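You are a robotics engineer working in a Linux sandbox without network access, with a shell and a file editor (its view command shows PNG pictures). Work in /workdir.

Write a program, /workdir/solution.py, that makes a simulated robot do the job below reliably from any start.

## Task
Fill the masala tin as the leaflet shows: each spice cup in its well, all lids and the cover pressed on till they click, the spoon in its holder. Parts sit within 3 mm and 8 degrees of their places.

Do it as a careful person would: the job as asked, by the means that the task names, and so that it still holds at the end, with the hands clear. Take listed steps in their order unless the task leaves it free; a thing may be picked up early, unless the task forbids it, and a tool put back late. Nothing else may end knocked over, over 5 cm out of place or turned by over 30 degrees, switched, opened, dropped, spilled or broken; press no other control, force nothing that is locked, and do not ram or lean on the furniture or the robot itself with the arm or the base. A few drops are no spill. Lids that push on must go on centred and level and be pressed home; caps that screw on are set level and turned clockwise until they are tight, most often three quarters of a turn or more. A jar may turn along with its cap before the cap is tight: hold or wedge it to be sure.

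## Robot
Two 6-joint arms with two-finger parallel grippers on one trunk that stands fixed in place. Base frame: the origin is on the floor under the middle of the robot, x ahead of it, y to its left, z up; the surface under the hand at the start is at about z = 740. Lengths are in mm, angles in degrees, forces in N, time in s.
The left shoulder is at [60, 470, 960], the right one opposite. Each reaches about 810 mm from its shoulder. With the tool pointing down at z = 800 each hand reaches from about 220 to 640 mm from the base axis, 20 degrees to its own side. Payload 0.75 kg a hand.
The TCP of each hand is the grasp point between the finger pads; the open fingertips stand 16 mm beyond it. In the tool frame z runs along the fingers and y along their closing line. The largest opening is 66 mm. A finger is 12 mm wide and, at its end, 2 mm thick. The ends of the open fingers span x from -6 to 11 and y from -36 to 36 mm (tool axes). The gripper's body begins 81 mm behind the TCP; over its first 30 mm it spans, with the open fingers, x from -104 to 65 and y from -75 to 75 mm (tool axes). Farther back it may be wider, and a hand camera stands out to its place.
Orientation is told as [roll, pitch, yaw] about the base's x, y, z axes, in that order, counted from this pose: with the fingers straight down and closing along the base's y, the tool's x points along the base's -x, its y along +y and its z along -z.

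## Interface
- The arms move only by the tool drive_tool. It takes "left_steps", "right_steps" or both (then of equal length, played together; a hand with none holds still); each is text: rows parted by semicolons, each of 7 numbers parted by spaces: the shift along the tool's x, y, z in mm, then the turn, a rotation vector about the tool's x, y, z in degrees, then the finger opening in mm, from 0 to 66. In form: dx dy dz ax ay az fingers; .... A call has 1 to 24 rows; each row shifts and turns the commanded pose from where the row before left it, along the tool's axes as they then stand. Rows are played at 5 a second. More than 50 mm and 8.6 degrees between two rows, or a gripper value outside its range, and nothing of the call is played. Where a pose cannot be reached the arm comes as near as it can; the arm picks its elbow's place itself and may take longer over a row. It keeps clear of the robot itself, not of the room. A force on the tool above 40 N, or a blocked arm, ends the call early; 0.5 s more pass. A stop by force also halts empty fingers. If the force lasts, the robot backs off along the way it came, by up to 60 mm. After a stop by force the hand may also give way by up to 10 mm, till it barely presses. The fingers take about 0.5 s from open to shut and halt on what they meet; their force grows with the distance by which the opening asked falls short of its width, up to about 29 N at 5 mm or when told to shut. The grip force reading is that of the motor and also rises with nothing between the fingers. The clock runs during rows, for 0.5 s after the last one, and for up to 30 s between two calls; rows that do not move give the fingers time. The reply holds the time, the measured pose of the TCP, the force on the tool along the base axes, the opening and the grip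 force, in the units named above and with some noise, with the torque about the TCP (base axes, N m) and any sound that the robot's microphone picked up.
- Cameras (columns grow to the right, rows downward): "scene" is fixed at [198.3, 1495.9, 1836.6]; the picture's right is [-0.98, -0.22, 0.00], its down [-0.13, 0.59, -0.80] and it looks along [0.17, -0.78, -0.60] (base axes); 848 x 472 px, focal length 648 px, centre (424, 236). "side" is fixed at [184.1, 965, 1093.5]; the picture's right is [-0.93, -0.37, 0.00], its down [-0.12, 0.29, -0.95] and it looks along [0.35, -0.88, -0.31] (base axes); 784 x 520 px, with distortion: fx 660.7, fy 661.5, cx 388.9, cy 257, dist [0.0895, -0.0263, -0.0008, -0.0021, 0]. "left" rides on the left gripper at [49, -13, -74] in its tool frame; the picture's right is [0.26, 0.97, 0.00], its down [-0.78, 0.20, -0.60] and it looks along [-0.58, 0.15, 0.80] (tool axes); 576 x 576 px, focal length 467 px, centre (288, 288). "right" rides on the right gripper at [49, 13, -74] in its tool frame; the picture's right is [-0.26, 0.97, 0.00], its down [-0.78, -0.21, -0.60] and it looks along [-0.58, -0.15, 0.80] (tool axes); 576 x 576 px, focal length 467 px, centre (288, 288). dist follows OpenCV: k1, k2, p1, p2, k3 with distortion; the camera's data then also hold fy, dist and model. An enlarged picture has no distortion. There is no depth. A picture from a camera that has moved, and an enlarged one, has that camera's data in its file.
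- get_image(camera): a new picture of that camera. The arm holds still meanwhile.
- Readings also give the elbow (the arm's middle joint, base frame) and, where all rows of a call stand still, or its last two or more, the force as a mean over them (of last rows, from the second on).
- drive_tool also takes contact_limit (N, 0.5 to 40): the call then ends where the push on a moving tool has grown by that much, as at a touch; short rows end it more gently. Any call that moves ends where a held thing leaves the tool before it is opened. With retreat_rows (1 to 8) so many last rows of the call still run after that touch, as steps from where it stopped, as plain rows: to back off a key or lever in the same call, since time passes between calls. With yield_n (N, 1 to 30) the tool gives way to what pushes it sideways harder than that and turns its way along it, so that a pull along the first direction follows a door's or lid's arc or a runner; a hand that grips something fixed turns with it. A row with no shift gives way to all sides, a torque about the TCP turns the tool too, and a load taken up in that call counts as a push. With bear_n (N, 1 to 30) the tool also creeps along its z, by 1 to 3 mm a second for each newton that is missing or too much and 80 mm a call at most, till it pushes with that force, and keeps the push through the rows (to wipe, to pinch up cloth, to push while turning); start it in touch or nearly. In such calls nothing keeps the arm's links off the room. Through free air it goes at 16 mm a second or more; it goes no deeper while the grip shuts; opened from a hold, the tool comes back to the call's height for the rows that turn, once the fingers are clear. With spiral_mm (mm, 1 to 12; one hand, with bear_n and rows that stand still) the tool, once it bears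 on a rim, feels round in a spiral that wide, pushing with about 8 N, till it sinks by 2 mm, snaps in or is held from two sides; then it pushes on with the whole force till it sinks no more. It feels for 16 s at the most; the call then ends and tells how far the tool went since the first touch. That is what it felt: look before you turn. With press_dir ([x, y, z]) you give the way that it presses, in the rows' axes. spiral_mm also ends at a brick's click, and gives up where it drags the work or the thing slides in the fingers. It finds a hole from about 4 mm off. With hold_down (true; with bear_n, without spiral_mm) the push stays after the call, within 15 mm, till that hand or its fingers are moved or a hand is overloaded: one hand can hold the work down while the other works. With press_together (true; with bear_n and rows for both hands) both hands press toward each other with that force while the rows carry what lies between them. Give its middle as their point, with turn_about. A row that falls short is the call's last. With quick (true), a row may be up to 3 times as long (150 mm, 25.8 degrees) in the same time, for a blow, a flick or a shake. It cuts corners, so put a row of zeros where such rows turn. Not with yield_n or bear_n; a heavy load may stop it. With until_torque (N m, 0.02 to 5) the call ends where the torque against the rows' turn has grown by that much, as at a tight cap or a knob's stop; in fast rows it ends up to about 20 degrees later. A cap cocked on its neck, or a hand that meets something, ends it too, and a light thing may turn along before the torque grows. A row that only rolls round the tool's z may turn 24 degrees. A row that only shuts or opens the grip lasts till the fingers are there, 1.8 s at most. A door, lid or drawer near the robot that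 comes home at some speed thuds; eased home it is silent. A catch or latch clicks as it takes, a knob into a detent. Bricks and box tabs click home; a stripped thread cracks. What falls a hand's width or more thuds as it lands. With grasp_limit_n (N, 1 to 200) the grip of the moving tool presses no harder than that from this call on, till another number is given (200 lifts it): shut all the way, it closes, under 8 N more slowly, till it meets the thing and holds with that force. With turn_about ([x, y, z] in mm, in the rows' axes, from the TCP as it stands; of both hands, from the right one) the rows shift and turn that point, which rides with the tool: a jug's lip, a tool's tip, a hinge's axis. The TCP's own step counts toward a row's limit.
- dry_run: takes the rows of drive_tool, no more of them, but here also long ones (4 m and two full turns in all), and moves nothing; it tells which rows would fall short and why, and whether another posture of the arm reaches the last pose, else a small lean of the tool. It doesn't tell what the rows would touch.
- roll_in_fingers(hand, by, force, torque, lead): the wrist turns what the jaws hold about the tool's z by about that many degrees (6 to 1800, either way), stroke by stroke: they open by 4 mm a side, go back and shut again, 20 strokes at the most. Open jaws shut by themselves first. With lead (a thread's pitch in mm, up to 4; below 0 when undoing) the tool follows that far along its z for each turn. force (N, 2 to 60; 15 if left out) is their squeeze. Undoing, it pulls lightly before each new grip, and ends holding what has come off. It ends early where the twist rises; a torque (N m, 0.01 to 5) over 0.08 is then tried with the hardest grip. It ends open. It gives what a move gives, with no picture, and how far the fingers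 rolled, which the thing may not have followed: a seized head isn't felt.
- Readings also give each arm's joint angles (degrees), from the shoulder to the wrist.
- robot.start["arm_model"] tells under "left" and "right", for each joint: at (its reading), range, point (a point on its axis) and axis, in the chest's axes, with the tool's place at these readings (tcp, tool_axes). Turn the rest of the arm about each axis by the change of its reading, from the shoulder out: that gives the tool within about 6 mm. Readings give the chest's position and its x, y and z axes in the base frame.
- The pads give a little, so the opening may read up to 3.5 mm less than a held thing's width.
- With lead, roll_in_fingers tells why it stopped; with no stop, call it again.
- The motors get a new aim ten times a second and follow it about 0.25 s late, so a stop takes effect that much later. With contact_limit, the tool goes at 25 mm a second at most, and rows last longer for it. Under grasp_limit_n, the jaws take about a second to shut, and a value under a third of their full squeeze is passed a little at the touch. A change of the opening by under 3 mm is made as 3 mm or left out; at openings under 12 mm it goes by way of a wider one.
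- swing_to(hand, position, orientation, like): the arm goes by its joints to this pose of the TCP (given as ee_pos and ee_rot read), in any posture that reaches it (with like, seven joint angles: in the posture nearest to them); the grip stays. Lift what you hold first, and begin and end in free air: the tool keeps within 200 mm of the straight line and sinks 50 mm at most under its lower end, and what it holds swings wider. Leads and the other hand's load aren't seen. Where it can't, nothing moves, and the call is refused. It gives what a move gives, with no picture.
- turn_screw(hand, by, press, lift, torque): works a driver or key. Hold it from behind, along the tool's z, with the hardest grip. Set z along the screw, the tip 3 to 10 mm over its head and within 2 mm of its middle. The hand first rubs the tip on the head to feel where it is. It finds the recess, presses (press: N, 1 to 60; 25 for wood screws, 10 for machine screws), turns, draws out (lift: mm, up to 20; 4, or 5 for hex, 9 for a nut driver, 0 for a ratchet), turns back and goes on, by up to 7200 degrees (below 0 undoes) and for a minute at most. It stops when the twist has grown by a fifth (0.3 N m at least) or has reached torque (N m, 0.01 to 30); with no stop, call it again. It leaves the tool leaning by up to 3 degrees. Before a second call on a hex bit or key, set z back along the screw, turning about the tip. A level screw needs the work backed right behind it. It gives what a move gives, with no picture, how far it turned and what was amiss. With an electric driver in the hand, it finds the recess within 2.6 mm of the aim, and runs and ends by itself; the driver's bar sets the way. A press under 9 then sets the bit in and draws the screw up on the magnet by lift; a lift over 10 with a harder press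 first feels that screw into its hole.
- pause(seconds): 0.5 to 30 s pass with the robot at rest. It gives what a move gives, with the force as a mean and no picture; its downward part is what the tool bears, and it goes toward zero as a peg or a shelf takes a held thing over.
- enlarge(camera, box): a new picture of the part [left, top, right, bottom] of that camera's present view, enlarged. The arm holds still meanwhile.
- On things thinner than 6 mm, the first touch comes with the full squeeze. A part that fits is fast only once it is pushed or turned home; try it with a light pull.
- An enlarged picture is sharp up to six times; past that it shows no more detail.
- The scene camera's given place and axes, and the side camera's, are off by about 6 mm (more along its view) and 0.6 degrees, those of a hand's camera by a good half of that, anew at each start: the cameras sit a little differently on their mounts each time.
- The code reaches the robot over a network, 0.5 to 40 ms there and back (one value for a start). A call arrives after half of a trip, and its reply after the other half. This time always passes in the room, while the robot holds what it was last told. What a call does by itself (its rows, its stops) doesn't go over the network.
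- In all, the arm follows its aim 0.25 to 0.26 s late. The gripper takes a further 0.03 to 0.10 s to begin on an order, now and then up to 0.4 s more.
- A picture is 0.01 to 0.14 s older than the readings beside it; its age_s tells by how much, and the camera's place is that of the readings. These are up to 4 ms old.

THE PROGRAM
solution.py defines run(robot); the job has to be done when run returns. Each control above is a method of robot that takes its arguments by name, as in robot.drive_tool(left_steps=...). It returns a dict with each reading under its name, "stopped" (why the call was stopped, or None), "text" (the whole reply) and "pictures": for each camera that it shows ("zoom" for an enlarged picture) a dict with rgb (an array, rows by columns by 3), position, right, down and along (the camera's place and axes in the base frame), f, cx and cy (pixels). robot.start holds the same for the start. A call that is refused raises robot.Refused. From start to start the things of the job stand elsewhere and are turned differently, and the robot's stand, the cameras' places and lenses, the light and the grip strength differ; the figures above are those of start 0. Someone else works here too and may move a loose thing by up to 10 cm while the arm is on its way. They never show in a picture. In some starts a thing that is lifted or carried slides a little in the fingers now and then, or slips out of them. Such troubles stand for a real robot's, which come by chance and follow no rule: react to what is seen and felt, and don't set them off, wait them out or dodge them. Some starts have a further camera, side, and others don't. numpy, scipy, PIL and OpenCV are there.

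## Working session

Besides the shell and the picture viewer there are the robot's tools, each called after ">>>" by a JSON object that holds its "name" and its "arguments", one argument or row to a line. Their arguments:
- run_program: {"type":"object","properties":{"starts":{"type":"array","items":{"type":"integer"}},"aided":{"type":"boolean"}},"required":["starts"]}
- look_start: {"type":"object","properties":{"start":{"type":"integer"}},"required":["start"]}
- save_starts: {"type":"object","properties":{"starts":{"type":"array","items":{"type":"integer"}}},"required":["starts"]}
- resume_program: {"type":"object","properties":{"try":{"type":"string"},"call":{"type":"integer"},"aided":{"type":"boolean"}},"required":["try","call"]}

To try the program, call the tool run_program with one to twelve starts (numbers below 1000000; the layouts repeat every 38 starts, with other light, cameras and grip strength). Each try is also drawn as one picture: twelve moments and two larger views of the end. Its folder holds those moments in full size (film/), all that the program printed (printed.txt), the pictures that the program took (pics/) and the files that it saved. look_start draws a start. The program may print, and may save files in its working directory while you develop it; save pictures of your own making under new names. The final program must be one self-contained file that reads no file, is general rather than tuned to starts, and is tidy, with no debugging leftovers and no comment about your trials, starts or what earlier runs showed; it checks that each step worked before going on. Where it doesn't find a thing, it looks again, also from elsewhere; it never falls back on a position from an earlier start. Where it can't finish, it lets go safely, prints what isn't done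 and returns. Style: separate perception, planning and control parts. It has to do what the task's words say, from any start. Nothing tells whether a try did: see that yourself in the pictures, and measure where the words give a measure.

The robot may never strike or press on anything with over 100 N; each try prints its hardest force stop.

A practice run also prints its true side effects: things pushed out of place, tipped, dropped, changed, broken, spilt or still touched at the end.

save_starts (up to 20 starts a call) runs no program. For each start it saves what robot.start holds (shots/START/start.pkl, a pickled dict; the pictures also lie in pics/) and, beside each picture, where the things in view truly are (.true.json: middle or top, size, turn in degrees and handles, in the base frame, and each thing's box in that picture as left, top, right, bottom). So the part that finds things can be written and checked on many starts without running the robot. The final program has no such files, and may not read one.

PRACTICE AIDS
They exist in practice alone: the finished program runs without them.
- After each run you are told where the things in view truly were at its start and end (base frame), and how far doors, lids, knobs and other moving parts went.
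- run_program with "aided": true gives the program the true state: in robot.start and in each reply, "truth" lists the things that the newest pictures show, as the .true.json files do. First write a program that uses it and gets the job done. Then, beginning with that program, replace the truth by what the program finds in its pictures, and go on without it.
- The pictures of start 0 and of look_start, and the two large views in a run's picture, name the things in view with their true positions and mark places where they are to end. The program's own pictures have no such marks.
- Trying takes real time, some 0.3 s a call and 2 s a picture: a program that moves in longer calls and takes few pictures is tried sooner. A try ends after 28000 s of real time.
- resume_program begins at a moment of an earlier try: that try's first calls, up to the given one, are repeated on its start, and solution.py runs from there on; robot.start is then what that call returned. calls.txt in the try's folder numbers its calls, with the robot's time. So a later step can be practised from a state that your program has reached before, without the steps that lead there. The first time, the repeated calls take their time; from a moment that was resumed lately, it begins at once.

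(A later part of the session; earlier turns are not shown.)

>>> {"name": "run_program", "arguments": {
  "starts": [3,4,5,8,10,11,21,24,25,28,34,36],
  "aided": true
}}

```text
start 3: the program ran to its end; ended at 109 s after 72 calls; force stops 0; side effects: none; picture: runs/012_start3/film.png
truly, at the start (base frame, mm): round spice tin middle [502.0, 99.0, 772.0], turned -174.0 degrees; cardamom cup middle [450.0, 408.0, 766.0], turned 147.0 degrees; turmeric cup middle [340.0, 272.0, 766.0], turned 104.0 degrees; chilli cup middle [424.0, 509.0, 763.0], turned 98.0 degrees; rock salt cup middle [329.0, 450.0, 766.0], turned -90.0 degrees; mustard seed cup middle [413.0, 280.0, 766.0], turned -90.0 degrees; rose petal cup middle [329.0, 365.0, 766.0], turned -90.0 degrees; cumin cup middle [319.0, 557.0, 758.0], turned 74.0 degrees; brass spice spoon middle [581.0, 280.0, 787.0], turned -90.0 degrees; clear cup lid middle [528.0, 555.0, 751.0], turned 150.0 degrees; clear cup lid middle [500.0, 314.0, 759.0], turned -13.0 degrees; clear cup lid middle [607.0, 453.0, 759.0], turned 111.0 degrees; clear cup lid middle [744.0, 329.0, 751.0], turned 168.0 degrees; clear cup lid middle [418.0, -94.0, 757.0], turned -164.0 degrees; clear cup lid middle [319.0, -226.0, 759.0], turned 86.0 degrees; clear cup lid middle [325.0, -331.0, 759.0], turned -157.0 degrees
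truly, at the end (base frame, mm): round spice tin middle [502.0, 99.0, 772.0], turned -174.0 degrees; cardamom cup middle [450.0, 408.0, 766.0], turned 147.0 degrees; turmeric cup middle [340.0, 272.0, 766.0], turned 104.0 degrees; chilli cup middle [424.0, 509.0, 763.0], turned 98.0 degrees; rock salt cup middle [329.0, 450.0, 766.0], turned -90.0 degrees; mustard seed cup middle [413.0, 280.0, 766.0], turned -90.0 degrees; rose petal cup middle [329.0, 365.0, 766.0], turned -90.0 degrees; cumin cup middle [319.0, 557.0, 758.0], turned 74.0 degrees; brass spice spoon middle [581.0, 280.0, 787.0], turned -90.0 degrees; clear cup lid middle [528.0, 555.0, 751.0], turned 150.0 degrees; clear cup lid middle [500.0, 314.0, 759.0], turned -13.0 degrees; clear cup lid middle [607.0, 453.0, 759.0], turned 111.0 degrees; clear cup lid middle [744.0, 329.0, 751.0], turned 168.0 degrees; clear cup lid middle [418.0, -94.0, 757.0], turned -164.0 degrees; clear cup lid middle [319.0, -226.0, 759.0], turned 86.0 degrees; clear cup lid middle [325.0, -331.0, 759.0], turned -157.0 degrees

start 4: the program ran to its end; ended at 112 s after 73 calls; force stops 0; side effects: none; picture: runs/012_start4/film.png
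truly, at the start (base frame, mm): round spice tin middle [572.0, 44.0, 772.0], turned -88.0 degrees; cardamom cup middle [513.0, 365.0, 766.0], turned -90.0 degrees; turmeric cup middle [429.0, 238.0, 766.0], turned -91.0 degrees; chilli cup middle [524.0, 548.0, 758.0], turned 153.0 degrees; rock salt cup middle [437.0, 502.0, 765.0], turned 107.0 degrees; mustard seed cup middle [513.0, 280.0, 766.0], turned -90.0 degrees; rose petal cup middle [429.0, 365.0, 766.0], turned -90.0 degrees; cumin cup middle [658.0, 550.0, 758.0], turned 9.0 degrees; brass spice spoon middle [681.0, 280.0, 787.0], turned -90.0 degrees; clear cup lid middle [525.0, 442.0, 759.0], turned 10.0 degrees; clear cup lid middle [605.0, 263.0, 759.0], turned 89.0 degrees; clear cup lid middle [630.0, 448.0, 759.0], turned -91.0 degrees; clear cup lid middle [657.0, 365.0, 759.0], turned 60.0 degrees; clear cup lid middle [445.0, -152.0, 759.0], turned 74.0 degrees; clear cup lid middle [431.0, -234.0, 759.0], turned 93.0 degrees; clear cup lid middle [401.0, -316.0, 759.0], turned 121.0 degrees
truly, at the end (base frame, mm): round spice tin middle [572.0, 44.0, 772.0], turned -88.0 degrees; cardamom cup middle [513.0, 365.0, 766.0], turned -90.0 degrees; turmeric cup middle [429.0, 238.0, 766.0], turned -91.0 degrees; chilli cup middle [524.0, 548.0, 758.0], turned 153.0 degrees; rock salt cup middle [437.0, 502.0, 765.0], turned 107.0 degrees; mustard seed cup middle [513.0, 280.0, 766.0], turned -90.0 degrees; rose petal cup middle [429.0, 365.0, 766.0], turned -90.0 degrees; cumin cup middle [658.0, 550.0, 758.0], turned 9.0 degrees; brass spice spoon middle [681.0, 280.0, 787.0], turned -90.0 degrees; clear cup lid middle [525.0, 442.0, 759.0], turned 10.0 degrees; clear cup lid middle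 [605.0, 263.0, 759.0], turned 89.0 degrees; clear cup lid middle [630.0, 448.0, 759.0], turned -91.0 degrees; clear cup lid middle [657.0, 365.0, 759.0], turned 60.0 degrees; clear cup lid middle [445.0, -152.0, 759.0], turned 74.0 degrees; clear cup lid middle [431.0, -234.0, 759.0], turned 93.0 degrees; clear cup lid middle [401.0, -316.0, 759.0], turned 121.0 degrees

start 5: the program ran to its end; ended at 117 s after 72 calls; force stops 0; side effects: none; picture: runs/012_start5/film.png
truly, at the start (base frame, mm): round spice tin middle [488.0, -26.0, 772.0], turned 28.0 degrees; cardamom cup middle [413.0, 265.0, 766.0], turned -90.0 degrees; turmeric cup middle [276.0, 172.0, 763.0], turned 20.0 degrees; chilli cup middle [497.0, 350.0, 766.0], turned -90.0 degrees; rock salt cup middle [303.0, 402.0, 765.0], turned 7.0 degrees; mustard seed cup middle [413.0, 180.0, 766.0], turned -90.0 degrees; rose petal cup middle [540.0, 456.0, 758.0], turned 9.0 degrees; cumin cup middle [406.0, 441.0, 758.0], turned 81.0 degrees; brass spice spoon middle [581.0, 180.0, 787.0], turned -90.0 degrees; clear cup lid middle [497.0, 265.0, 759.0], turned 90.0 degrees; clear cup lid middle [279.0, 277.0, 756.0], turned 48.0 degrees; clear cup lid middle [733.0, 248.0, 751.0], turned 58.0 degrees; clear cup lid middle [523.0, 186.0, 759.0], turned 156.0 degrees; clear cup lid middle [335.0, -210.0, 759.0], turned -172.0 degrees; clear cup lid middle [285.0, -296.0, 758.0], turned -26.0 degrees; clear cup lid middle [329.0, -410.0, 759.0], turned 90.0 degrees
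truly, at the end (base frame, mm): round spice tin middle [488.0, -26.0, 772.0], turned 28.0 degrees; cardamom cup middle [413.0, 265.0, 766.0], turned -90.0 degrees; turmeric cup middle [276.0, 172.0, 763.0], turned 20.0 degrees; chilli cup middle [497.0, 350.0, 766.0], turned -90.0 degrees; rock salt cup middle [303.0, 402.0, 765.0], turned 7.0 degrees; mustard seed cup middle [413.0, 180.0, 766.0], turned -90.0 degrees; rose petal cup middle [540.0, 456.0, 758.0], turned 9.0 degrees; cumin cup middle [406.0, 441.0, 758.0], turned 81.0 degrees; brass spice spoon middle [581.0, 180.0, 787.0], turned -90.0 degrees; clear cup lid middle [497.0, 265.0, 759.0], turned 90.0 degrees; clear cup lid middle [279.0, 277.0, 756.0], turned 48.0 degrees; clear cup lid middle [733.0, 248.0, 751.0], turned 58.0 degrees; clear cup lid middle [523.0, 186.0, 759.0], turned 156.0 degrees; clear cup lid middle [335.0, -210.0, 759.0], turned -172.0 degrees; clear cup lid middle [285.0, -296.0, 758.0], turned -26.0 degrees; clear cup lid middle [329.0, -410.0, 759.0], turned 90.0 degrees

start 8: the program ran to its end; ended at 112 s after 73 calls; force stops 0; side effects: none; picture: runs/012_start8/film.png
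truly, at the start (base frame, mm): round spice tin middle [547.0, -105.0, 772.0], turned -179.0 degrees; cardamom cup middle [421.0, 295.0, 766.0], turned 102.0 degrees; turmeric cup middle [379.0, 130.0, 766.0], turned -90.0 degrees; chilli cup middle [558.0, 276.0, 766.0], turned 174.0 degrees; rock salt cup middle [636.0, 390.0, 758.0], turned -177.0 degrees; mustard seed cup middle [461.0, 147.0, 766.0], turned -168.0 degrees; rose petal cup middle [379.0, 215.0, 766.0], turned -90.0 degrees; cumin cup middle [530.0, 391.0, 758.0], turned -155.0 degrees; brass spice spoon middle [631.0, 130.0, 787.0], turned -90.0 degrees; clear cup lid middle [376.0, 388.0, 751.0], turned 10.0 degrees; clear cup lid middle [547.0, 130.0, 759.0], turned 90.0 degrees; clear cup lid middle [631.0, 300.0, 759.0], turned 90.0 degrees; clear cup lid middle [631.0, 215.0, 759.0], turned 90.0 degrees; clear cup lid middle [357.0, -270.0, 759.0], turned -23.0 degrees; clear cup lid middle [361.0, -388.0, 759.0], turned 157.0 degrees; clear cup lid middle [364.0, -479.0, 759.0], turned -153.0 degrees
truly, at the end (base frame, mm): round spice tin middle [547.0, -105.0, 772.0], turned -179.0 degrees; cardamom cup middle [421.0, 295.0, 766.0], turned 102.0 degrees; turmeric cup middle [379.0, 130.0, 766.0], turned -90.0 degrees; chilli cup middle [558.0, 276.0, 766.0], turned 174.0 degrees; rock salt cup middle [636.0, 390.0, 758.0], turned -177.0 degrees; mustard seed cup middle [461.0, 147.0, 766.0], turned -168.0 degrees; rose petal cup middle [379.0, 215.0, 766.0], turned -90.0 degrees; cumin cup middle [530.0, 391.0, 758.0], turned -155.0 degrees; brass spice spoon middle [631.0, 130.0, 787.0], turned -90.0 degrees; clear cup lid middle [376.0, 388.0, 751.0], turned 10.0 degrees; clear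 cup lid middle [547.0, 130.0, 759.0], turned 90.0 degrees; clear cup lid middle [631.0, 300.0, 759.0], turned 90.0 degrees; clear cup lid middle [631.0, 215.0, 759.0], turned 90.0 degrees; clear cup lid middle [357.0, -270.0, 759.0], turned -23.0 degrees; clear cup lid middle [361.0, -388.0, 759.0], turned 157.0 degrees; clear cup lid middle [364.0, -479.0, 759.0], turned -153.0 degrees

start 10: the program ran to its end; ended at 110 s after 72 calls; force stops 0; side effects: none; picture: runs/012_start10/film.png
truly, at the start (base frame, mm): round spice tin middle [514.0, 26.0, 772.0], turned 104.0 degrees; cardamom cup middle [413.0, 315.0, 766.0], turned -90.0 degrees; turmeric cup middle [299.0, 239.0, 766.0], turned 114.0 degrees; chilli cup middle [544.0, 492.0, 758.0], turned -125.0 degrees; rock salt cup middle [321.0, 430.0, 766.0], turned 17.0 degrees; mustard seed cup middle [383.0, 220.0, 766.0], turned 1.0 degrees; rose petal cup middle [329.0, 315.0, 766.0], turned -90.0 degrees; cumin cup middle [437.0, 407.0, 766.0], turned 24.0 degrees; brass spice spoon middle [581.0, 230.0, 787.0], turned -90.0 degrees; clear cup lid middle [497.0, 315.0, 759.0], turned 90.0 degrees; clear cup lid middle [497.0, 230.0, 759.0], turned 90.0 degrees; clear cup lid middle [694.0, 338.0, 751.0], turned 98.0 degrees; clear cup lid middle [706.0, 425.0, 751.0], turned 99.0 degrees; clear cup lid middle [329.0, -275.0, 759.0], turned 90.0 degrees; clear cup lid middle [299.0, -413.0, 757.0], turned 94.0 degrees; spice tin cover middle [519.0, -342.0, 765.0], turned 49.0 degrees
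truly, at the end (base frame, mm): round spice tin middle [514.0, 26.0, 772.0], turned 104.0 degrees; cardamom cup middle [413.0, 315.0, 766.0], turned -90.0 degrees; turmeric cup middle [299.0, 239.0, 766.0], turned 114.0 degrees; chilli cup middle [544.0, 492.0, 758.0], turned -125.0 degrees; rock salt cup middle [321.0, 430.0, 766.0], turned 17.0 degrees; mustard seed cup middle [383.0, 220.0, 766.0], turned 1.0 degrees; rose petal cup middle [329.0, 315.0, 766.0], turned -90.0 degrees; cumin cup middle [437.0, 407.0, 766.0], turned 24.0 degrees; brass spice spoon middle [581.0, 230.0, 787.0], turned -90.0 degrees; clear cup lid middle [497.0, 315.0, 759.0], turned 90.0 degrees; clear cup lid middle [497.0, 230.0, 759.0], turned 90.0 degrees; clear cup lid middle [694.0, 338.0, 751.0], turned 98.0 degrees; clear cup lid middle [706.0, 425.0, 751.0], turned 99.0 degrees; clear cup lid middle [285.0, -176.0, 758.0], turned -98.0 degrees; clear cup lid middle [329.0, -275.0, 759.0], turned 90.0 degrees; clear cup lid middle [299.0, -413.0, 757.0], turned 94.0 degrees

start 11: the program ran to its end; ended at 111 s after 72 calls; force stops 0; side effects: none; picture: runs/012_start11/film.png
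truly, at the start (base frame, mm): round spice tin middle [445.0, -102.0, 772.0], turned -17.0 degrees; cardamom cup middle [563.0, 406.0, 758.0], turned 13.0 degrees; turmeric cup middle [316.0, 79.0, 765.0], turned 51.0 degrees; chilli cup middle [454.0, 297.0, 766.0], turned -163.0 degrees; rock salt cup middle [373.0, 226.0, 766.0], turned 9.0 degrees; mustard seed cup middle [413.0, 130.0, 766.0], turned -90.0 degrees; rose petal cup middle [309.0, 401.0, 758.0], turned 74.0 degrees; cumin cup middle [455.0, 396.0, 758.0], turned -170.0 degrees; brass spice spoon middle [581.0, 130.0, 787.0], turned -90.0 degrees; clear cup lid middle [497.0, 215.0, 759.0], turned 90.0 degrees; clear cup lid middle [497.0, 130.0, 759.0], turned 90.0 degrees; clear cup lid middle [581.0, 300.0, 759.0], turned 90.0 degrees; clear cup lid middle [678.0, 257.0, 751.0], turned 44.0 degrees; clear cup lid middle [329.0, -290.0, 759.0], turned 90.0 degrees; clear cup lid middle [470.0, -534.0, 751.0], turned -170.0 degrees; clear cup lid middle [292.0, -461.0, 759.0], turned 32.0 degrees
truly, at the end (base frame, mm): round spice tin middle [445.0, -102.0, 772.0], turned -17.0 degrees; cardamom cup middle [563.0, 406.0, 758.0], turned 13.0 degrees; turmeric cup middle [316.0, 79.0, 765.0], turned 51.0 degrees; chilli cup middle [454.0, 297.0, 766.0], turned -163.0 degrees; rock salt cup middle [373.0, 226.0, 766.0], turned 9.0 degrees; mustard seed cup middle [413.0, 130.0, 766.0], turned -90.0 degrees; rose petal cup middle [309.0, 401.0, 758.0], turned 74.0 degrees; cumin cup middle [455.0, 396.0, 758.0], turned -170.0 degrees; brass spice spoon middle [581.0, 130.0, 787.0], turned -90.0 degrees; clear cup lid middle [497.0, 215.0, 759.0], turned 90.0 degrees; clear cup lid middle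 [497.0, 130.0, 759.0], turned 90.0 degrees; clear cup lid middle [581.0, 300.0, 759.0], turned 90.0 degrees; clear cup lid middle [678.0, 257.0, 751.0], turned 44.0 degrees; clear cup lid middle [329.0, -290.0, 759.0], turned 90.0 degrees; clear cup lid middle [470.0, -534.0, 751.0], turned -170.0 degrees; clear cup lid middle [292.0, -461.0, 759.0], turned 32.0 degrees

start 21: the program ran to its end; ended at 110 s after 72 calls; force stops 0; side effects: none; picture: runs/012_start21/film.png
truly, at the start (base frame, mm): round spice tin middle [521.0, -118.0, 772.0], turned 5.0 degrees; cardamom cup middle [484.0, 330.0, 766.0], turned -137.0 degrees; turmeric cup middle [282.0, 71.0, 763.0], turned -29.0 degrees; chilli cup middle [589.0, 397.0, 758.0], turned 107.0 degrees; rock salt cup middle [321.0, 383.0, 758.0], turned 112.0 degrees; mustard seed cup middle [384.0, 113.0, 766.0], turned 19.0 degrees; rose petal cup middle [352.0, 193.0, 766.0], turned 84.0 degrees; cumin cup middle [324.0, 291.0, 766.0], turned 112.0 degrees; brass spice spoon middle [581.0, 130.0, 787.0], turned -90.0 degrees; clear cup lid middle [497.0, 215.0, 759.0], turned 90.0 degrees; clear cup lid middle [497.0, 130.0, 759.0], turned 90.0 degrees; clear cup lid middle [581.0, 300.0, 759.0], turned 90.0 degrees; clear cup lid middle [672.0, 219.0, 751.0], turned 123.0 degrees; clear cup lid middle [320.0, -255.0, 759.0], turned 128.0 degrees; clear cup lid middle [284.0, -369.0, 757.0], turned 17.0 degrees; clear cup lid middle [313.0, -512.0, 757.0], turned 35.0 degrees
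truly, at the end (base frame, mm): round spice tin middle [521.0, -118.0, 772.0], turned 5.0 degrees; cardamom cup middle [484.0, 330.0, 766.0], turned -137.0 degrees; turmeric cup middle [282.0, 71.0, 763.0], turned -29.0 degrees; chilli cup middle [589.0, 397.0, 758.0], turned 107.0 degrees; rock salt cup middle [321.0, 383.0, 758.0], turned 112.0 degrees; mustard seed cup middle [384.0, 113.0, 766.0], turned 19.0 degrees; rose petal cup middle [352.0, 193.0, 766.0], turned 84.0 degrees; cumin cup middle [324.0, 291.0, 766.0], turned 112.0 degrees; brass spice spoon middle [581.0, 130.0, 787.0], turned -90.0 degrees; clear cup lid middle [497.0, 215.0, 759.0], turned 90.0 degrees; clear cup lid middle [497.0, 130.0, 759.0], turned 90.0 degrees; clear cup lid middle [581.0, 300.0, 759.0], turned 90.0 degrees; clear cup lid middle [672.0, 219.0, 751.0], turned 123.0 degrees; clear cup lid middle [320.0, -255.0, 759.0], turned 128.0 degrees; clear cup lid middle [284.0, -369.0, 757.0], turned 17.0 degrees; clear cup lid middle [313.0, -512.0, 757.0], turned 35.0 degrees

start 24: the program ran to its end; ended at 108 s after 72 calls; force stops 0; side effects: none; picture: runs/012_start24/film.png
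truly, at the start (base frame, mm): round spice tin middle [501.0, -150.0, 772.0], turned -175.0 degrees; cardamom cup middle [458.0, 166.0, 766.0], turned -89.0 degrees; turmeric cup middle [319.0, 42.0, 766.0], turned -58.0 degrees; chilli cup middle [497.0, 250.0, 766.0], turned -90.0 degrees; rock salt cup middle [319.0, 308.0, 763.0], turned -163.0 degrees; mustard seed cup middle [413.0, 80.0, 766.0], turned -90.0 degrees; rose petal cup middle [315.0, 188.0, 766.0], turned -3.0 degrees; cumin cup middle [413.0, 250.0, 766.0], turned -90.0 degrees; brass spice spoon middle [581.0, 80.0, 787.0], turned -90.0 degrees; clear cup lid middle [528.0, 354.0, 751.0], turned -38.0 degrees; clear cup lid middle [487.0, 31.0, 758.0], turned -171.0 degrees; clear cup lid middle [583.0, 218.0, 759.0], turned -88.0 degrees; clear cup lid middle [638.0, 136.0, 755.0], turned -18.0 degrees; clear cup lid middle [315.0, -307.0, 759.0], turned 108.0 degrees; clear cup lid middle [324.0, -403.0, 759.0], turned -179.0 degrees; clear cup lid middle [306.0, -549.0, 759.0], turned -72.0 degrees
truly, at the end (base frame, mm): round spice tin middle [501.0, -150.0, 772.0], turned -175.0 degrees; cardamom cup middle [458.0, 166.0, 766.0], turned -89.0 degrees; turmeric cup middle [319.0, 42.0, 766.0], turned -58.0 degrees; chilli cup middle [497.0, 250.0, 766.0], turned -90.0 degrees; rock salt cup middle [319.0, 308.0, 763.0], turned -163.0 degrees; mustard seed cup middle [413.0, 80.0, 766.0], turned -90.0 degrees; rose petal cup middle [315.0, 188.0, 766.0], turned -3.0 degrees; cumin cup middle [413.0, 250.0, 766.0], turned -90.0 degrees; brass spice spoon middle [581.0, 80.0, 787.0], turned -90.0 degrees; clear cup lid middle [528.0, 354.0, 751.0], turned -38.0 degrees; clear cup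 lid middle [487.0, 31.0, 758.0], turned -171.0 degrees; clear cup lid middle [583.0, 218.0, 759.0], turned -88.0 degrees; clear cup lid middle [638.0, 136.0, 755.0], turned -18.0 degrees; clear cup lid middle [315.0, -307.0, 759.0], turned 108.0 degrees; clear cup lid middle [324.0, -403.0, 759.0], turned -179.0 degrees; clear cup lid middle [306.0, -549.0, 759.0], turned -72.0 degrees

start 25: the program ran to its end; ended at 109 s after 72 calls; force stops 0; side effects: none; picture: runs/012_start25/film.png
truly, at the start (base frame, mm): round spice tin middle [590.0, -47.0, 772.0], turned 89.0 degrees; cardamom cup middle [526.0, 262.0, 766.0], turned -96.0 degrees; turmeric cup middle [408.0, 142.0, 766.0], turned 123.0 degrees; chilli cup middle [597.0, 350.0, 766.0], turned -90.0 degrees; rock salt cup middle [478.0, 357.0, 766.0], turned -169.0 degrees; mustard seed cup middle [514.0, 119.0, 763.0], turned -82.0 degrees; rose petal cup middle [398.0, 382.0, 766.0], turned -100.0 degrees; cumin cup middle [495.0, 450.0, 758.0], turned 43.0 degrees; brass spice spoon middle [681.0, 180.0, 787.0], turned -90.0 degrees; clear cup lid middle [597.0, 265.0, 759.0], turned 90.0 degrees; clear cup lid middle [597.0, 180.0, 759.0], turned 90.0 degrees; clear cup lid middle [726.0, 365.0, 758.0], turned 74.0 degrees; clear cup lid middle [693.0, 282.0, 759.0], turned -107.0 degrees; clear cup lid middle [436.0, -242.0, 759.0], turned -29.0 degrees; clear cup lid middle [413.0, -398.0, 759.0], turned 157.0 degrees; clear cup lid middle [431.0, -482.0, 755.0], turned -49.0 degrees
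truly, at the end (base frame, mm): round spice tin middle [590.0, -47.0, 772.0], turned 89.0 degrees; cardamom cup middle [526.0, 262.0, 766.0], turned -96.0 degrees; turmeric cup middle [408.0, 142.0, 766.0], turned 123.0 degrees; chilli cup middle [597.0, 350.0, 766.0], turned -90.0 degrees; rock salt cup middle [478.0, 357.0, 766.0], turned -169.0 degrees; mustard seed cup middle [514.0, 119.0, 763.0], turned -82.0 degrees; rose petal cup middle [398.0, 382.0, 766.0], turned -100.0 degrees; cumin cup middle [495.0, 450.0, 758.0], turned 43.0 degrees; brass spice spoon middle [681.0, 180.0, 787.0], turned -90.0 degrees; clear cup lid middle [597.0, 265.0, 759.0], turned 90.0 degrees; clear cup lid middle [597.0, 180.0, 759.0], turned 90.0 degrees; clear cup lid middle [726.0, 365.0, 758.0], turned 74.0 degrees; clear cup lid middle [693.0, 282.0, 759.0], turned -107.0 degrees; clear cup lid middle [436.0, -242.0, 759.0], turned -29.0 degrees; clear cup lid middle [413.0, -398.0, 759.0], turned 157.0 degrees; clear cup lid middle [431.0, -482.0, 755.0], turned -49.0 degrees

start 28: the program ran to its end; ended at 110 s after 72 calls; force stops 0; side effects: none; picture: runs/012_start28/film.png
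truly, at the start (base frame, mm): round spice tin middle [581.0, 62.0, 772.0], turned -95.0 degrees; cardamom cup middle [564.0, 372.0, 766.0], turned 71.0 degrees; turmeric cup middle [383.0, 258.0, 765.0], turned -97.0 degrees; chilli cup middle [597.0, 450.0, 766.0], turned -90.0 degrees; rock salt cup middle [409.0, 548.0, 758.0], turned 148.0 degrees; mustard seed cup middle [489.0, 227.0, 764.0], turned -8.0 degrees; rose petal cup middle [397.0, 417.0, 766.0], turned 145.0 degrees; cumin cup middle [708.0, 543.0, 758.0], turned -110.0 degrees; brass spice spoon middle [681.0, 280.0, 787.0], turned -90.0 degrees; clear cup lid middle [508.0, 538.0, 751.0], turned -57.0 degrees; clear cup lid middle [596.0, 251.0, 759.0], turned -64.0 degrees; clear cup lid middle [735.0, 450.0, 756.0], turned -61.0 degrees; clear cup lid middle [696.0, 348.0, 759.0], turned 89.0 degrees; clear cup lid middle [378.0, -90.0, 758.0], turned 101.0 degrees; clear cup lid middle [428.0, -274.0, 759.0], turned -69.0 degrees; clear cup lid middle [429.0, -386.0, 751.0], turned -174.0 degrees
truly, at the end (base frame, mm): round spice tin middle [581.0, 62.0, 772.0], turned -95.0 degrees; cardamom cup middle [564.0, 372.0, 766.0], turned 71.0 degrees; turmeric cup middle [383.0, 258.0, 765.0], turned -97.0 degrees; chilli cup middle [597.0, 450.0, 766.0], turned -90.0 degrees; rock salt cup middle [409.0, 548.0, 758.0], turned 148.0 degrees; mustard seed cup middle [489.0, 227.0, 764.0], turned -8.0 degrees; rose petal cup middle [397.0, 417.0, 766.0], turned 145.0 degrees; cumin cup middle [708.0, 543.0, 758.0], turned -110.0 degrees; brass spice spoon middle [681.0, 280.0, 787.0], turned -90.0 degrees; clear cup lid middle [508.0, 538.0, 751.0], turned -57.0 degrees; clear cup lid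 middle [596.0, 251.0, 759.0], turned -64.0 degrees; clear cup lid middle [735.0, 450.0, 756.0], turned -61.0 degrees; clear cup lid middle [696.0, 348.0, 759.0], turned 89.0 degrees; clear cup lid middle [378.0, -90.0, 758.0], turned 101.0 degrees; clear cup lid middle [428.0, -274.0, 759.0], turned -69.0 degrees; clear cup lid middle [429.0, -386.0, 751.0], turned -174.0 degrees

start 34: the program ran to its end; ended at 112 s after 72 calls; force stops 0; side effects: none; picture: runs/012_start34/film.png
truly, at the start (base frame, mm): round spice tin middle [515.0, 6.0, 772.0], turned -170.0 degrees; cardamom cup middle [313.0, 502.0, 758.0], turned 91.0 degrees; turmeric cup middle [291.0, 226.0, 766.0], turned -13.0 degrees; chilli cup middle [513.0, 451.0, 765.0], turned -156.0 degrees; rock salt cup middle [329.0, 400.0, 766.0], turned -90.0 degrees; mustard seed cup middle [425.0, 225.0, 766.0], turned -172.0 degrees; rose petal cup middle [329.0, 315.0, 766.0], turned -90.0 degrees; cumin cup middle [411.0, 325.0, 766.0], turned 60.0 degrees; brass spice spoon middle [581.0, 230.0, 787.0], turned -90.0 degrees; clear cup lid middle [497.0, 315.0, 759.0], turned 90.0 degrees; clear cup lid middle [497.0, 230.0, 759.0], turned 90.0 degrees; clear cup lid middle [676.0, 406.0, 751.0], turned 2.0 degrees; clear cup lid middle [581.0, 315.0, 759.0], turned 90.0 degrees; clear cup lid middle [315.0, -150.0, 759.0], turned 53.0 degrees; clear cup lid middle [344.0, -314.0, 759.0], turned -162.0 degrees; clear cup lid middle [310.0, -440.0, 751.0], turned 119.0 degrees
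truly, at the end (base frame, mm): round spice tin middle [515.0, 6.0, 772.0], turned -170.0 degrees; cardamom cup middle [313.0, 502.0, 758.0], turned 91.0 degrees; turmeric cup middle [291.0, 226.0, 766.0], turned -13.0 degrees; chilli cup middle [513.0, 451.0, 765.0], turned -156.0 degrees; rock salt cup middle [329.0, 400.0, 766.0], turned -90.0 degrees; mustard seed cup middle [425.0, 225.0, 766.0], turned -172.0 degrees; rose petal cup middle [329.0, 315.0, 766.0], turned -90.0 degrees; cumin cup middle [411.0, 325.0, 766.0], turned 60.0 degrees; brass spice spoon middle [581.0, 230.0, 787.0], turned -90.0 degrees; clear cup lid middle [497.0, 315.0, 759.0], turned 90.0 degrees; clear cup lid middle [497.0, 230.0, 759.0], turned 90.0 degrees; clear cup lid middle [676.0, 406.0, 751.0], turned 2.0 degrees; clear cup lid middle [581.0, 315.0, 759.0], turned 90.0 degrees; clear cup lid middle [315.0, -150.0, 759.0], turned 53.0 degrees; clear cup lid middle [344.0, -314.0, 759.0], turned -162.0 degrees; clear cup lid middle [310.0, -440.0, 751.0], turned 119.0 degrees

start 36: the program ran to its end; ended at 114 s after 72 calls; force stops 0; side effects: none; picture: runs/012_start36/film.png
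truly, at the start (base frame, mm): round spice tin middle [484.0, 10.0, 772.0], turned -89.0 degrees; cardamom cup middle [422.0, 442.0, 766.0], turned -81.0 degrees; turmeric cup middle [329.0, 230.0, 766.0], turned -90.0 degrees; chilli cup middle [326.0, 504.0, 758.0], turned -82.0 degrees; rock salt cup middle [597.0, 466.0, 762.0], turned -73.0 degrees; mustard seed cup middle [410.0, 219.0, 766.0], turned 102.0 degrees; rose petal cup middle [329.0, 315.0, 766.0], turned -90.0 degrees; cumin cup middle [505.0, 432.0, 766.0], turned -11.0 degrees; brass spice spoon middle [581.0, 230.0, 787.0], turned -90.0 degrees; clear cup lid middle [497.0, 315.0, 759.0], turned 90.0 degrees; clear cup lid middle [527.0, 180.0, 758.0], turned -13.0 degrees; clear cup lid middle [633.0, 369.0, 756.0], turned -25.0 degrees; clear cup lid middle [693.0, 258.0, 751.0], turned 7.0 degrees; clear cup lid middle [457.0, -150.0, 759.0], turned -179.0 degrees; clear cup lid middle [329.0, -275.0, 759.0], turned 90.0 degrees; clear cup lid middle [287.0, -422.0, 755.0], turned 44.0 degrees
truly, at the end (base frame, mm): round spice tin middle [484.0, 10.0, 772.0], turned -89.0 degrees; cardamom cup middle [422.0, 442.0, 766.0], turned -81.0 degrees; turmeric cup middle [329.0, 230.0, 766.0], turned -90.0 degrees; chilli cup middle [326.0, 504.0, 758.0], turned -82.0 degrees; rock salt cup middle [597.0, 466.0, 762.0], turned -73.0 degrees; mustard seed cup middle [410.0, 219.0, 766.0], turned 102.0 degrees; rose petal cup middle [329.0, 315.0, 766.0], turned -90.0 degrees; cumin cup middle [505.0, 432.0, 766.0], turned -11.0 degrees; brass spice spoon middle [581.0, 230.0, 787.0], turned -90.0 degrees; clear cup lid middle [497.0, 315.0, 759.0], turned 90.0 degrees; clear cup lid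 middle [527.0, 180.0, 758.0], turned -13.0 degrees; clear cup lid middle [633.0, 369.0, 756.0], turned -25.0 degrees; clear cup lid middle [693.0, 258.0, 751.0], turned 7.0 degrees; clear cup lid middle [457.0, -150.0, 759.0], turned -179.0 degrees; clear cup lid middle [329.0, -275.0, 759.0], turned 90.0 degrees; clear cup lid middle [287.0, -422.0, 755.0], turned 44.0 degrees
```

```bash
cd /workdir; for d in runs/012_*; do echo $d $(grep -E '^(fingers|cover)' $d/trace.txt | cut -c1-60| tr -s ' '); grep '^calib' $d/trace.txt | tail -1 | tr -s ' ' ; done
```

```text
runs/012_start10 fingers right 0.59 [ 4.75 -0.36 -5.11] fingers left 0.52 [ 1.24 -2.79 -4.77] cover 0.7659459457975313 [ 524.13 -343.65 760.7 ]
calibration [-1.5 1.4 0.7 0.2 0.2 0. -0.1 -0.2 -0.1 0.8 -1.9 -0.8 -1.3 2.3 4.8 -0.1 0.4 0.4 1.5 -1.4 1.6 -0.3 0.4 -0.2 -0.4 -0. -1. 1.3 1. -2. -5. 0.3 4.8 0.2 -0.1 -0.1] [1.7 1.5 1.6 1.1 1.6 3.1 4. 2.7 1.9 0.6 1.4 0.7 0.8 0.5 0.7 1.6 1.5 1.1]
runs/012_start11 fingers right 0.57 [ 1.68 2.42 -3.23] fingers left 0.59 [1.86 0.85 0.09] cover 0.7712298250335337 [ 497.88 -380.14 758.17]
calibration [ 0.5 -1.9 -0.4 0.2 0.6 -0. 0.1 -0.3 -0.9 0.1 0.4 0.4 -1.8 -1.1 -0.3 0.2 0.2 0.3 -0.5 1.9 1.6 -0.4 0.3 0.1 0.2 -0.2 -0.2 -2.3 0.6 0.6 -1.7 -2.4 3.2 0. 0. 0.1] [1. 1.9 2.3 2.2 3.3 4.3 3.6 0.9 0.4 1.7 1.1 2.8 1. 1. 1.5 1.1 1.4]
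runs/012_start21 fingers right 0.55 [ 1.9 1.89 -3.19] fingers left 0.55 [-2.27 -0.38 0.3 ] cover 0.6809053605453269 [ 539.07 -461.73 757.37]
calibration [-1.3 -2. 4.2 0.3 0.5 -0.2 0.4 0.1 -0.3 -2. -1.5 -2.2 2.3 0.5 -0.6 0.4 -0. -0. 1.3 2. 2.4 -0.7 -0. 0.1 0.1 -0.2 0.2 -1.3 -0.5 1.9 -2. -2.5 2.9 0.1 0. 0. ] [1.8 2.1 2. 3.8 2.2 4.6 2.6 2.2 1.3 2.3 1. 2.2 1.8 1.2 3.3 1.8 1.6]
runs/012_start24 fingers right 0.58 [ 0.28 -0.52 -1.25] fingers left 0.55 [ 2.69 0.05 -1.57] cover 0.7964609542296301 [ 477.34 -440.42 760.65]
calibration [-0.1 -0.2 3.4 0.6 -0.1 -0. 0.1 0.2 -0.5 1. 0.4 0.1 -2.6 -0.2 1.5 0.1 0.1 -0.1 0.1 0.2 2.2 -0.8 0.6 0. 0. -0.3 -0.6 -2. 3.5 -1.5 -0.3 -0.1 0.9 0.2 0. -0.2] [2.3 1.6 1.6 2.1 4.8 2.9 4.2 1.5 0.8 1.9 1.5 2.1 2.2 1.4 2. 1.4 2.2]
runs/012_start25 fingers right 0.55 [ 1.7 -0.26 -1.36] fingers left 0.53 [ 3.05 0.14 -0.11] cover 0.7214694910645403 [ 600.15 -343.3 762.31]
calibration [ 2.5 1.6 1.5 0.3 -0.2 0.2 -0.4 0.3 -0.2 -0.6 0.8 -0.3 -2.9 -0.5 0.3 -0.2 0.1 0. -2.5 -1.6 5.4 -0.3 0.4 0.1 0.2 0.2 -0.9 1.7 -3.1 -2.4 -1.3 -0.2 1.3 -0. 0.1 -0.1] [1.4 1. 2.3 2.5 2.1 4. 2.4 5.5 0.8 0.8 1.5 0.7 0.8 1.1 1.4 2.1 1.3 1.7]
runs/012_start28 fingers right 0.57 [-0.93 -0.08 0.29] fingers left 0.52 [ 1.4 -3.9 -0.63] cover 0.8221140458190517 [ 596.3 -201.61 759.42]
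calibration [ 0.1 2.5 1.4 0. 0.5 0.2 -0.4 -0.5 0.1 0.7 0.4 -2.6 -2. 3.8 0.2 0.5 0.2 0.3 -0.1 -2.5 2.1 -0.1 -0.2 -0.2 -0.4 -0.1 0.3 3.2 -1.4 0.7 0.7 -0. -0.4 0.1 -0. 0.2] [1.3 2.3 1.6 2.3 1.9 3. 2.9 3.9 1.3 0.8 1.5 1. 1.7 0.6 0.6 0.9 1.3 1.5]
runs/012_start3 fingers right 0.58 [ 3.54 1.03 -4.23] fingers left 0.54 [ 2.29 -0.75 -0.2 ] cover 0.7301329052071329 [ 490.78 -279.32 758.72]
calibration [ 4.4 -0.8 -1. -0.1 0.5 0.1 -0.1 -0.7 0.3 0.6 1.1 1. -2.4 0.7 0.1 0.2 0.1 -0.2 -4.4 0.8 0.8 -0.3 0.7 0.4 0.9 -0.3 -0.9 -4.4 0.1 -3.5 -3.3 -1.3 4.1 -0.1 0.2 0.3] [0.9 2.1 1.1 1.6 3.4 2.6 3.2 2.7 0.5 0.7 0.7 0.5 1.2 1.4 1.1 0.8 1. ]
runs/012_start34 fingers right 0.58 [ 1.85 5.48 -8.11] fingers left 0.55 [ 4.12 -2.74 -1. ] cover 0.7654668099983029 [ 500.79 -275.25 760.55]
calibration [-3.4 4.1 -0.4 -0. 0.2 0.2 -0.5 -0.3 -0.1 2.4 -0.6 -1.4 -4. 2.6 1.2 -0.3 0.1 0.2 3.4 -4.1 1.4 0.1 0.4 -0.6 -1.2 -0.3 -0.5 6. 1.7 -0.9 -1.8 -5.2 8.2 -0.2 -0.2 -0.3] [ 0.3 0.6 2.9 1.1 2.3 10.8 3.3 3. 1.1 0.8 0.9 1. 1.1 0.8 1. 1.2 1.5 0.8]
runs/012_start36 fingers right 0.58 [-3.09 0.88 -3.65] fingers left 0.6 [ 4. 0.79 -5.74] cover 0.749400538067103 [ 511.99 -342.83 758.93]
calibration [ 0.5 -1.9 0.4 0.1 0.2 -0.1 0.2 -0. -0.4 -1.2 0.2 0.8 -3.8 -0.7 5.7 -0.1 -0.1 -0.1 -0.5 1.9 2.6 -0.4 -0.2 0.2 0.3 0.1 0.3 -2.2 -0.5 -1.1 2.7 -1.4 3. 0.6 0.1 0.1] [2.3 1. 1.3 1.5 2.8 4.4 1. 0.7 0.8 1.6 0.8 1. 1.4 1.6 0.9 1.2]
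runs/012_start4 fingers right 0.58 [3.31 2.04 2.18] fingers left 0.55 [-4.85 1.57 -0.72] cover 0.8161002073683866 [ 610.12 -230.76 760.3 ]
calibration [-1.2 -3.3 2.1 0.2 0.7 -0.3 0.6 -0.3 -0.4 -2.1 -3.2 -3. 4.9 -1.3 0.4 0.3 0. -0.1 1.2 3.3 4.4 -0.5 0.3 0.2 0.3 0.4 -0.6 -3.9 0.2 -3.9 -4.2 -2.1 -2.5 -0.2 -0.3 -0.1] [3.5 2. 2.3 1.8 2.9 1.4 2.3 2.6 0.8 0.8 2. 1.6 1.8 0.6 1. 1.6 1.5 1.6]
runs/012_start5 fingers right 0.55 [2.45 0.73 0.34] fingers left 0.54 [-3.29 0.84 2.45] cover 0.7153188310151058 [ 490.78 -433.53 762.21]
calibration [-1. 0.2 -0.6 0. 0.2 0.1 -0.2 -0.2 -0. -0.6 -1.1 0.2 3.2 -0.4 -2.6 0.2 -0.1 0. 1. -0.2 4.6 -0.3 0.4 -0.2 -0.4 0. -0.6 2.6 -1.6 1.1 -2.6 -0.2 -0.5 0.2 -0.2 -0.2] [1.6 1.4 2. 2.2 1.9 3.9 3.2 0.8 1. 0.7 0.9 0.8 1.3 1.7 2.1 1.2 1.2]
runs/012_start8 fingers right 0.56 [ 7.37 1.01 -5.53] fingers left 0.53 [0.9 2.9 0.63] cover 0.7003525738713575 [ 582.71 -471.57 757.67]
calibration [ 0.9 0.7 1.6 -0.2 0.3 0.3 -0.5 -0.1 -0.1 3.3 -2.2 2.9 -0.9 -2.5 -0.7 0.1 -0.2 -0.2 -0.9 -0.7 2.2 -0.5 0.1 -0.2 -0.3 -0. -0.2 -0.1 -0.6 0.7 -7.1 -1.1 5.6 -0.1 -0. 0.1] [0.9 1.3 1.8 2.4 1.9 3.3 2. 0.8 0.9 0.8 0.9 1.3 1.8 1.8 2.1 1.5 1.2 1.3]
```

```bash
cd /workdir && ls && ls src dev runs && wc -l src/* && cat src/10_geometry.py
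```

```text
dev
pics
runs
shots
solution.py
src
start0
dev:
calib1.pkl
calib1.py
calib2.py
calib3.py
devtools.py
exp2.py
exp_common.py
id1.py
id2.py
kin.py
lib.py
per.py
t.py
tin1.py
tinC.pkl
v

runs:
002_start1
004_start0
005_start0
006_start0
006_start38
006_start76
007_start76
008_start76
009_start76
010_start76
011_start1
012_start10
012_start11
012_start21
012_start24
012_start25
012_start28
012_start3
012_start34
012_start36
012_start4
012_start5
012_start8

src:
10_geometry.py
20_perception.py
22_shapes.py
24_detect.py
30_planning.py
40_control.py
  170 src/10_geometry.py
  192 src/20_perception.py
   90 src/22_shapes.py
  109 src/24_detect.py
   49 src/30_planning.py
  134 src/40_control.py
  744 total
"""Fills the masala tin: spice cups, their lids, the cover and the spoon.

Parts: geometry, perception, planning, control and the job itself.
Lengths are in mm, angles in degrees; poses are 4 x 4 matrices in the base frame.
"""
import copy
import itertools

import cv2
import numpy as np
from scipy.optimize import least_squares
from scipy.spatial.transform import Rotation

# =============================================================================
# Geometry
# =============================================================================

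TABLE = 740.0
UP = np.array([0.0, 0.0, 1.0])
FINGERS_DOWN = np.diag([-1.0, 1.0, -1.0])
norm = np.linalg.norm


def unit(v):
    return v / np.maximum(norm(v, axis=-1, keepdims=True), 1e-9)


def wrap(angle, period=360.0):
    return (angle + period / 2) % period - period / 2


def turn(vector):
    """Rotation matrix of a rotation vector."""
    return cv2.Rodrigues(np.radians(np.asarray(vector, float)))[0]


def turn_vector(matrix):
    return Rotation.from_matrix(matrix).as_rotvec(degrees=True)


def about_y(angle):
    return turn([0, angle, 0])


def about_z(angle):
    return turn([0, 0, angle])


def heading(v):
    return np.degrees(np.arctan2(v[1], v[0]))


def towards(angle):
    a = np.radians(angle)
    return np.stack([np.cos(a), np.sin(a), np.zeros_like(a)], -1)


def angle_between(a, b):
    return np.degrees(np.arccos(np.clip(unit(a) @ unit(b), -1, 1)))


def swing(a, b):
    """The shortest rotation that takes direction a to direction b."""
    return turn(unit(np.cross(a, b)) * angle_between(a, b))


def frame(position=(0, 0, 0), axes=None):
    pose = np.eye(4)
    pose[:3, 3] = position
    if axes is not None:
        pose[:3, :3] = axes
    return pose


def inverse(pose):
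    return frame(-pose[:3, :3].T @ pose[:3, 3], pose[:3, :3].T)


def at(pose, points=(0, 0, 0)):
    """Points given in a pose's own axes, told in the axes that the pose is given in."""
    return np.asarray(points, float) @ pose[:3, :3].T + pose[:3, 3]


def shifted(pose, shift):
    return frame(shift) @ pose


def nudged(pose, step):
    """The pose after a shift and a turn, both in its own axes."""
    return pose @ frame(step[:3], turn(step[3:]))


def blend(a, b, t):
    return frame(at(a) + t * (at(b) - at(a)), a[:3, :3] @ turn(t * turn_vector(a[:3, :3].T @ b[:3, :3])))


def gap(a, b):
    """Distance and angle between two poses."""
    cosine = (np.sum(a[:3, :3] * b[:3, :3]) - 1) / 2
    return norm(at(a) - at(b)), np.degrees(np.arccos(np.clip(cosine, -1, 1)))


def apart(a, b):
    """Level distance between two poses."""
    return norm(a[:2, 3] - b[:2, 3])


def tilt(pose):
    return angle_between(pose[:3, 2], UP)


class ArmModel:
    """Kinematics of one arm, with a correction from the motors' readings to the true pose.

    The correction holds a shift and a turn of the shoulder, an offset for each
    joint, and a shift and a turn of the camera on its mount.
    """

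    ELBOW = np.array([59.55, 0.0, 300.0])
    FOREARM = 300.0
    HAND = 199.8
    LOWEST = np.array([-175.0, -104.0, 2.0, -175.0, -105.0, -175.0])
    HIGHEST = np.array([175.0, 70.0, 178.0, 175.0, 126.0, 175.0])

    def __init__(self, side, camera_axes=None, correction=None):
        self.side = side
        self.sign = -1 if side == 'left' else 1
        self.camera_axes = camera_axes
        self.correct(np.zeros(18) if correction is None else correction)

    def correct(self, correction):
        self.correction = correction
        self.shoulder = nudged(frame([60.0, -470.0 * self.sign, 960.0]), correction[:6])
        self.offsets = correction[6:12]
        lens = np.array([48.6, 12.9 * self.sign, -74.1]) + correction[12:15]
        self.mount = frame(lens, self.camera_axes) @ frame(axes=turn(correction[15:]))

    def tool(self, joints):
        q = joints + self.offsets
        upper = about_z(self.sign * q[0]) @ about_y(q[1])
        fore = upper @ about_y(q[2])
        hand = fore @ about_z(self.sign * q[3]) @ about_y(q[4]) @ about_z(self.sign * q[5])
        return self.shoulder @ frame(upper @ self.ELBOW + fore[:, 2] * self.FOREARM + hand[:, 2] * self.HAND, hand)

    def joints(self, tool):
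        """Joint readings, elbow up, for one tool pose or a stack of them; NaN beyond reach."""
        local = inverse(self.shoulder) @ tool
        x, y, z = np.moveaxis(local[..., :3, 3] - self.HAND * local[..., :3, 2], -1, 0)
        out, a, b = np.hypot(x, y), norm(self.ELBOW), self.FOREARM
        span, crank = np.hypot(out, z), np.arctan2(self.ELBOW[0], self.ELBOW[2])
        waist = np.arctan2(y, x)
        with np.errstate(invalid='ignore'):
            upper = np.arctan2(out, z) - np.arccos((a * a + span ** 2 - b * b) / (2 * a * span)) - crank
            elbow = np.arccos((span ** 2 - a * a - b * b) / (2 * a * b)) + crank
        rows = np.moveaxis(local[..., :3, :3], (-2, -1), (0, 1))
        ahead = np.cos(waist) * rows[0] + np.sin(waist) * rows[1]
        across = np.cos(waist) * rows[1] - np.sin(waist) * rows[0]
        under = np.cos(upper + elbow) * ahead - np.sin(upper + elbow) * rows[2]
        along = np.sin(upper + elbow) * ahead + np.cos(upper + elbow) * rows[2]
        angles = [self.sign * waist, upper, elbow, self.sign * np.arctan2(across[2], under[2]),
                  np.arccos(np.clip(along[2], -1, 1)), self.sign * np.arctan2(along[1], -along[0])]
        return np.degrees(np.stack(angles, -1)) - self.offsets

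    def bearing(self, point):
        return heading(point - at(self.shoulder))

    def distance(self, point):
        return norm((point - at(self.shoulder))[..., :2], axis=-1)
```

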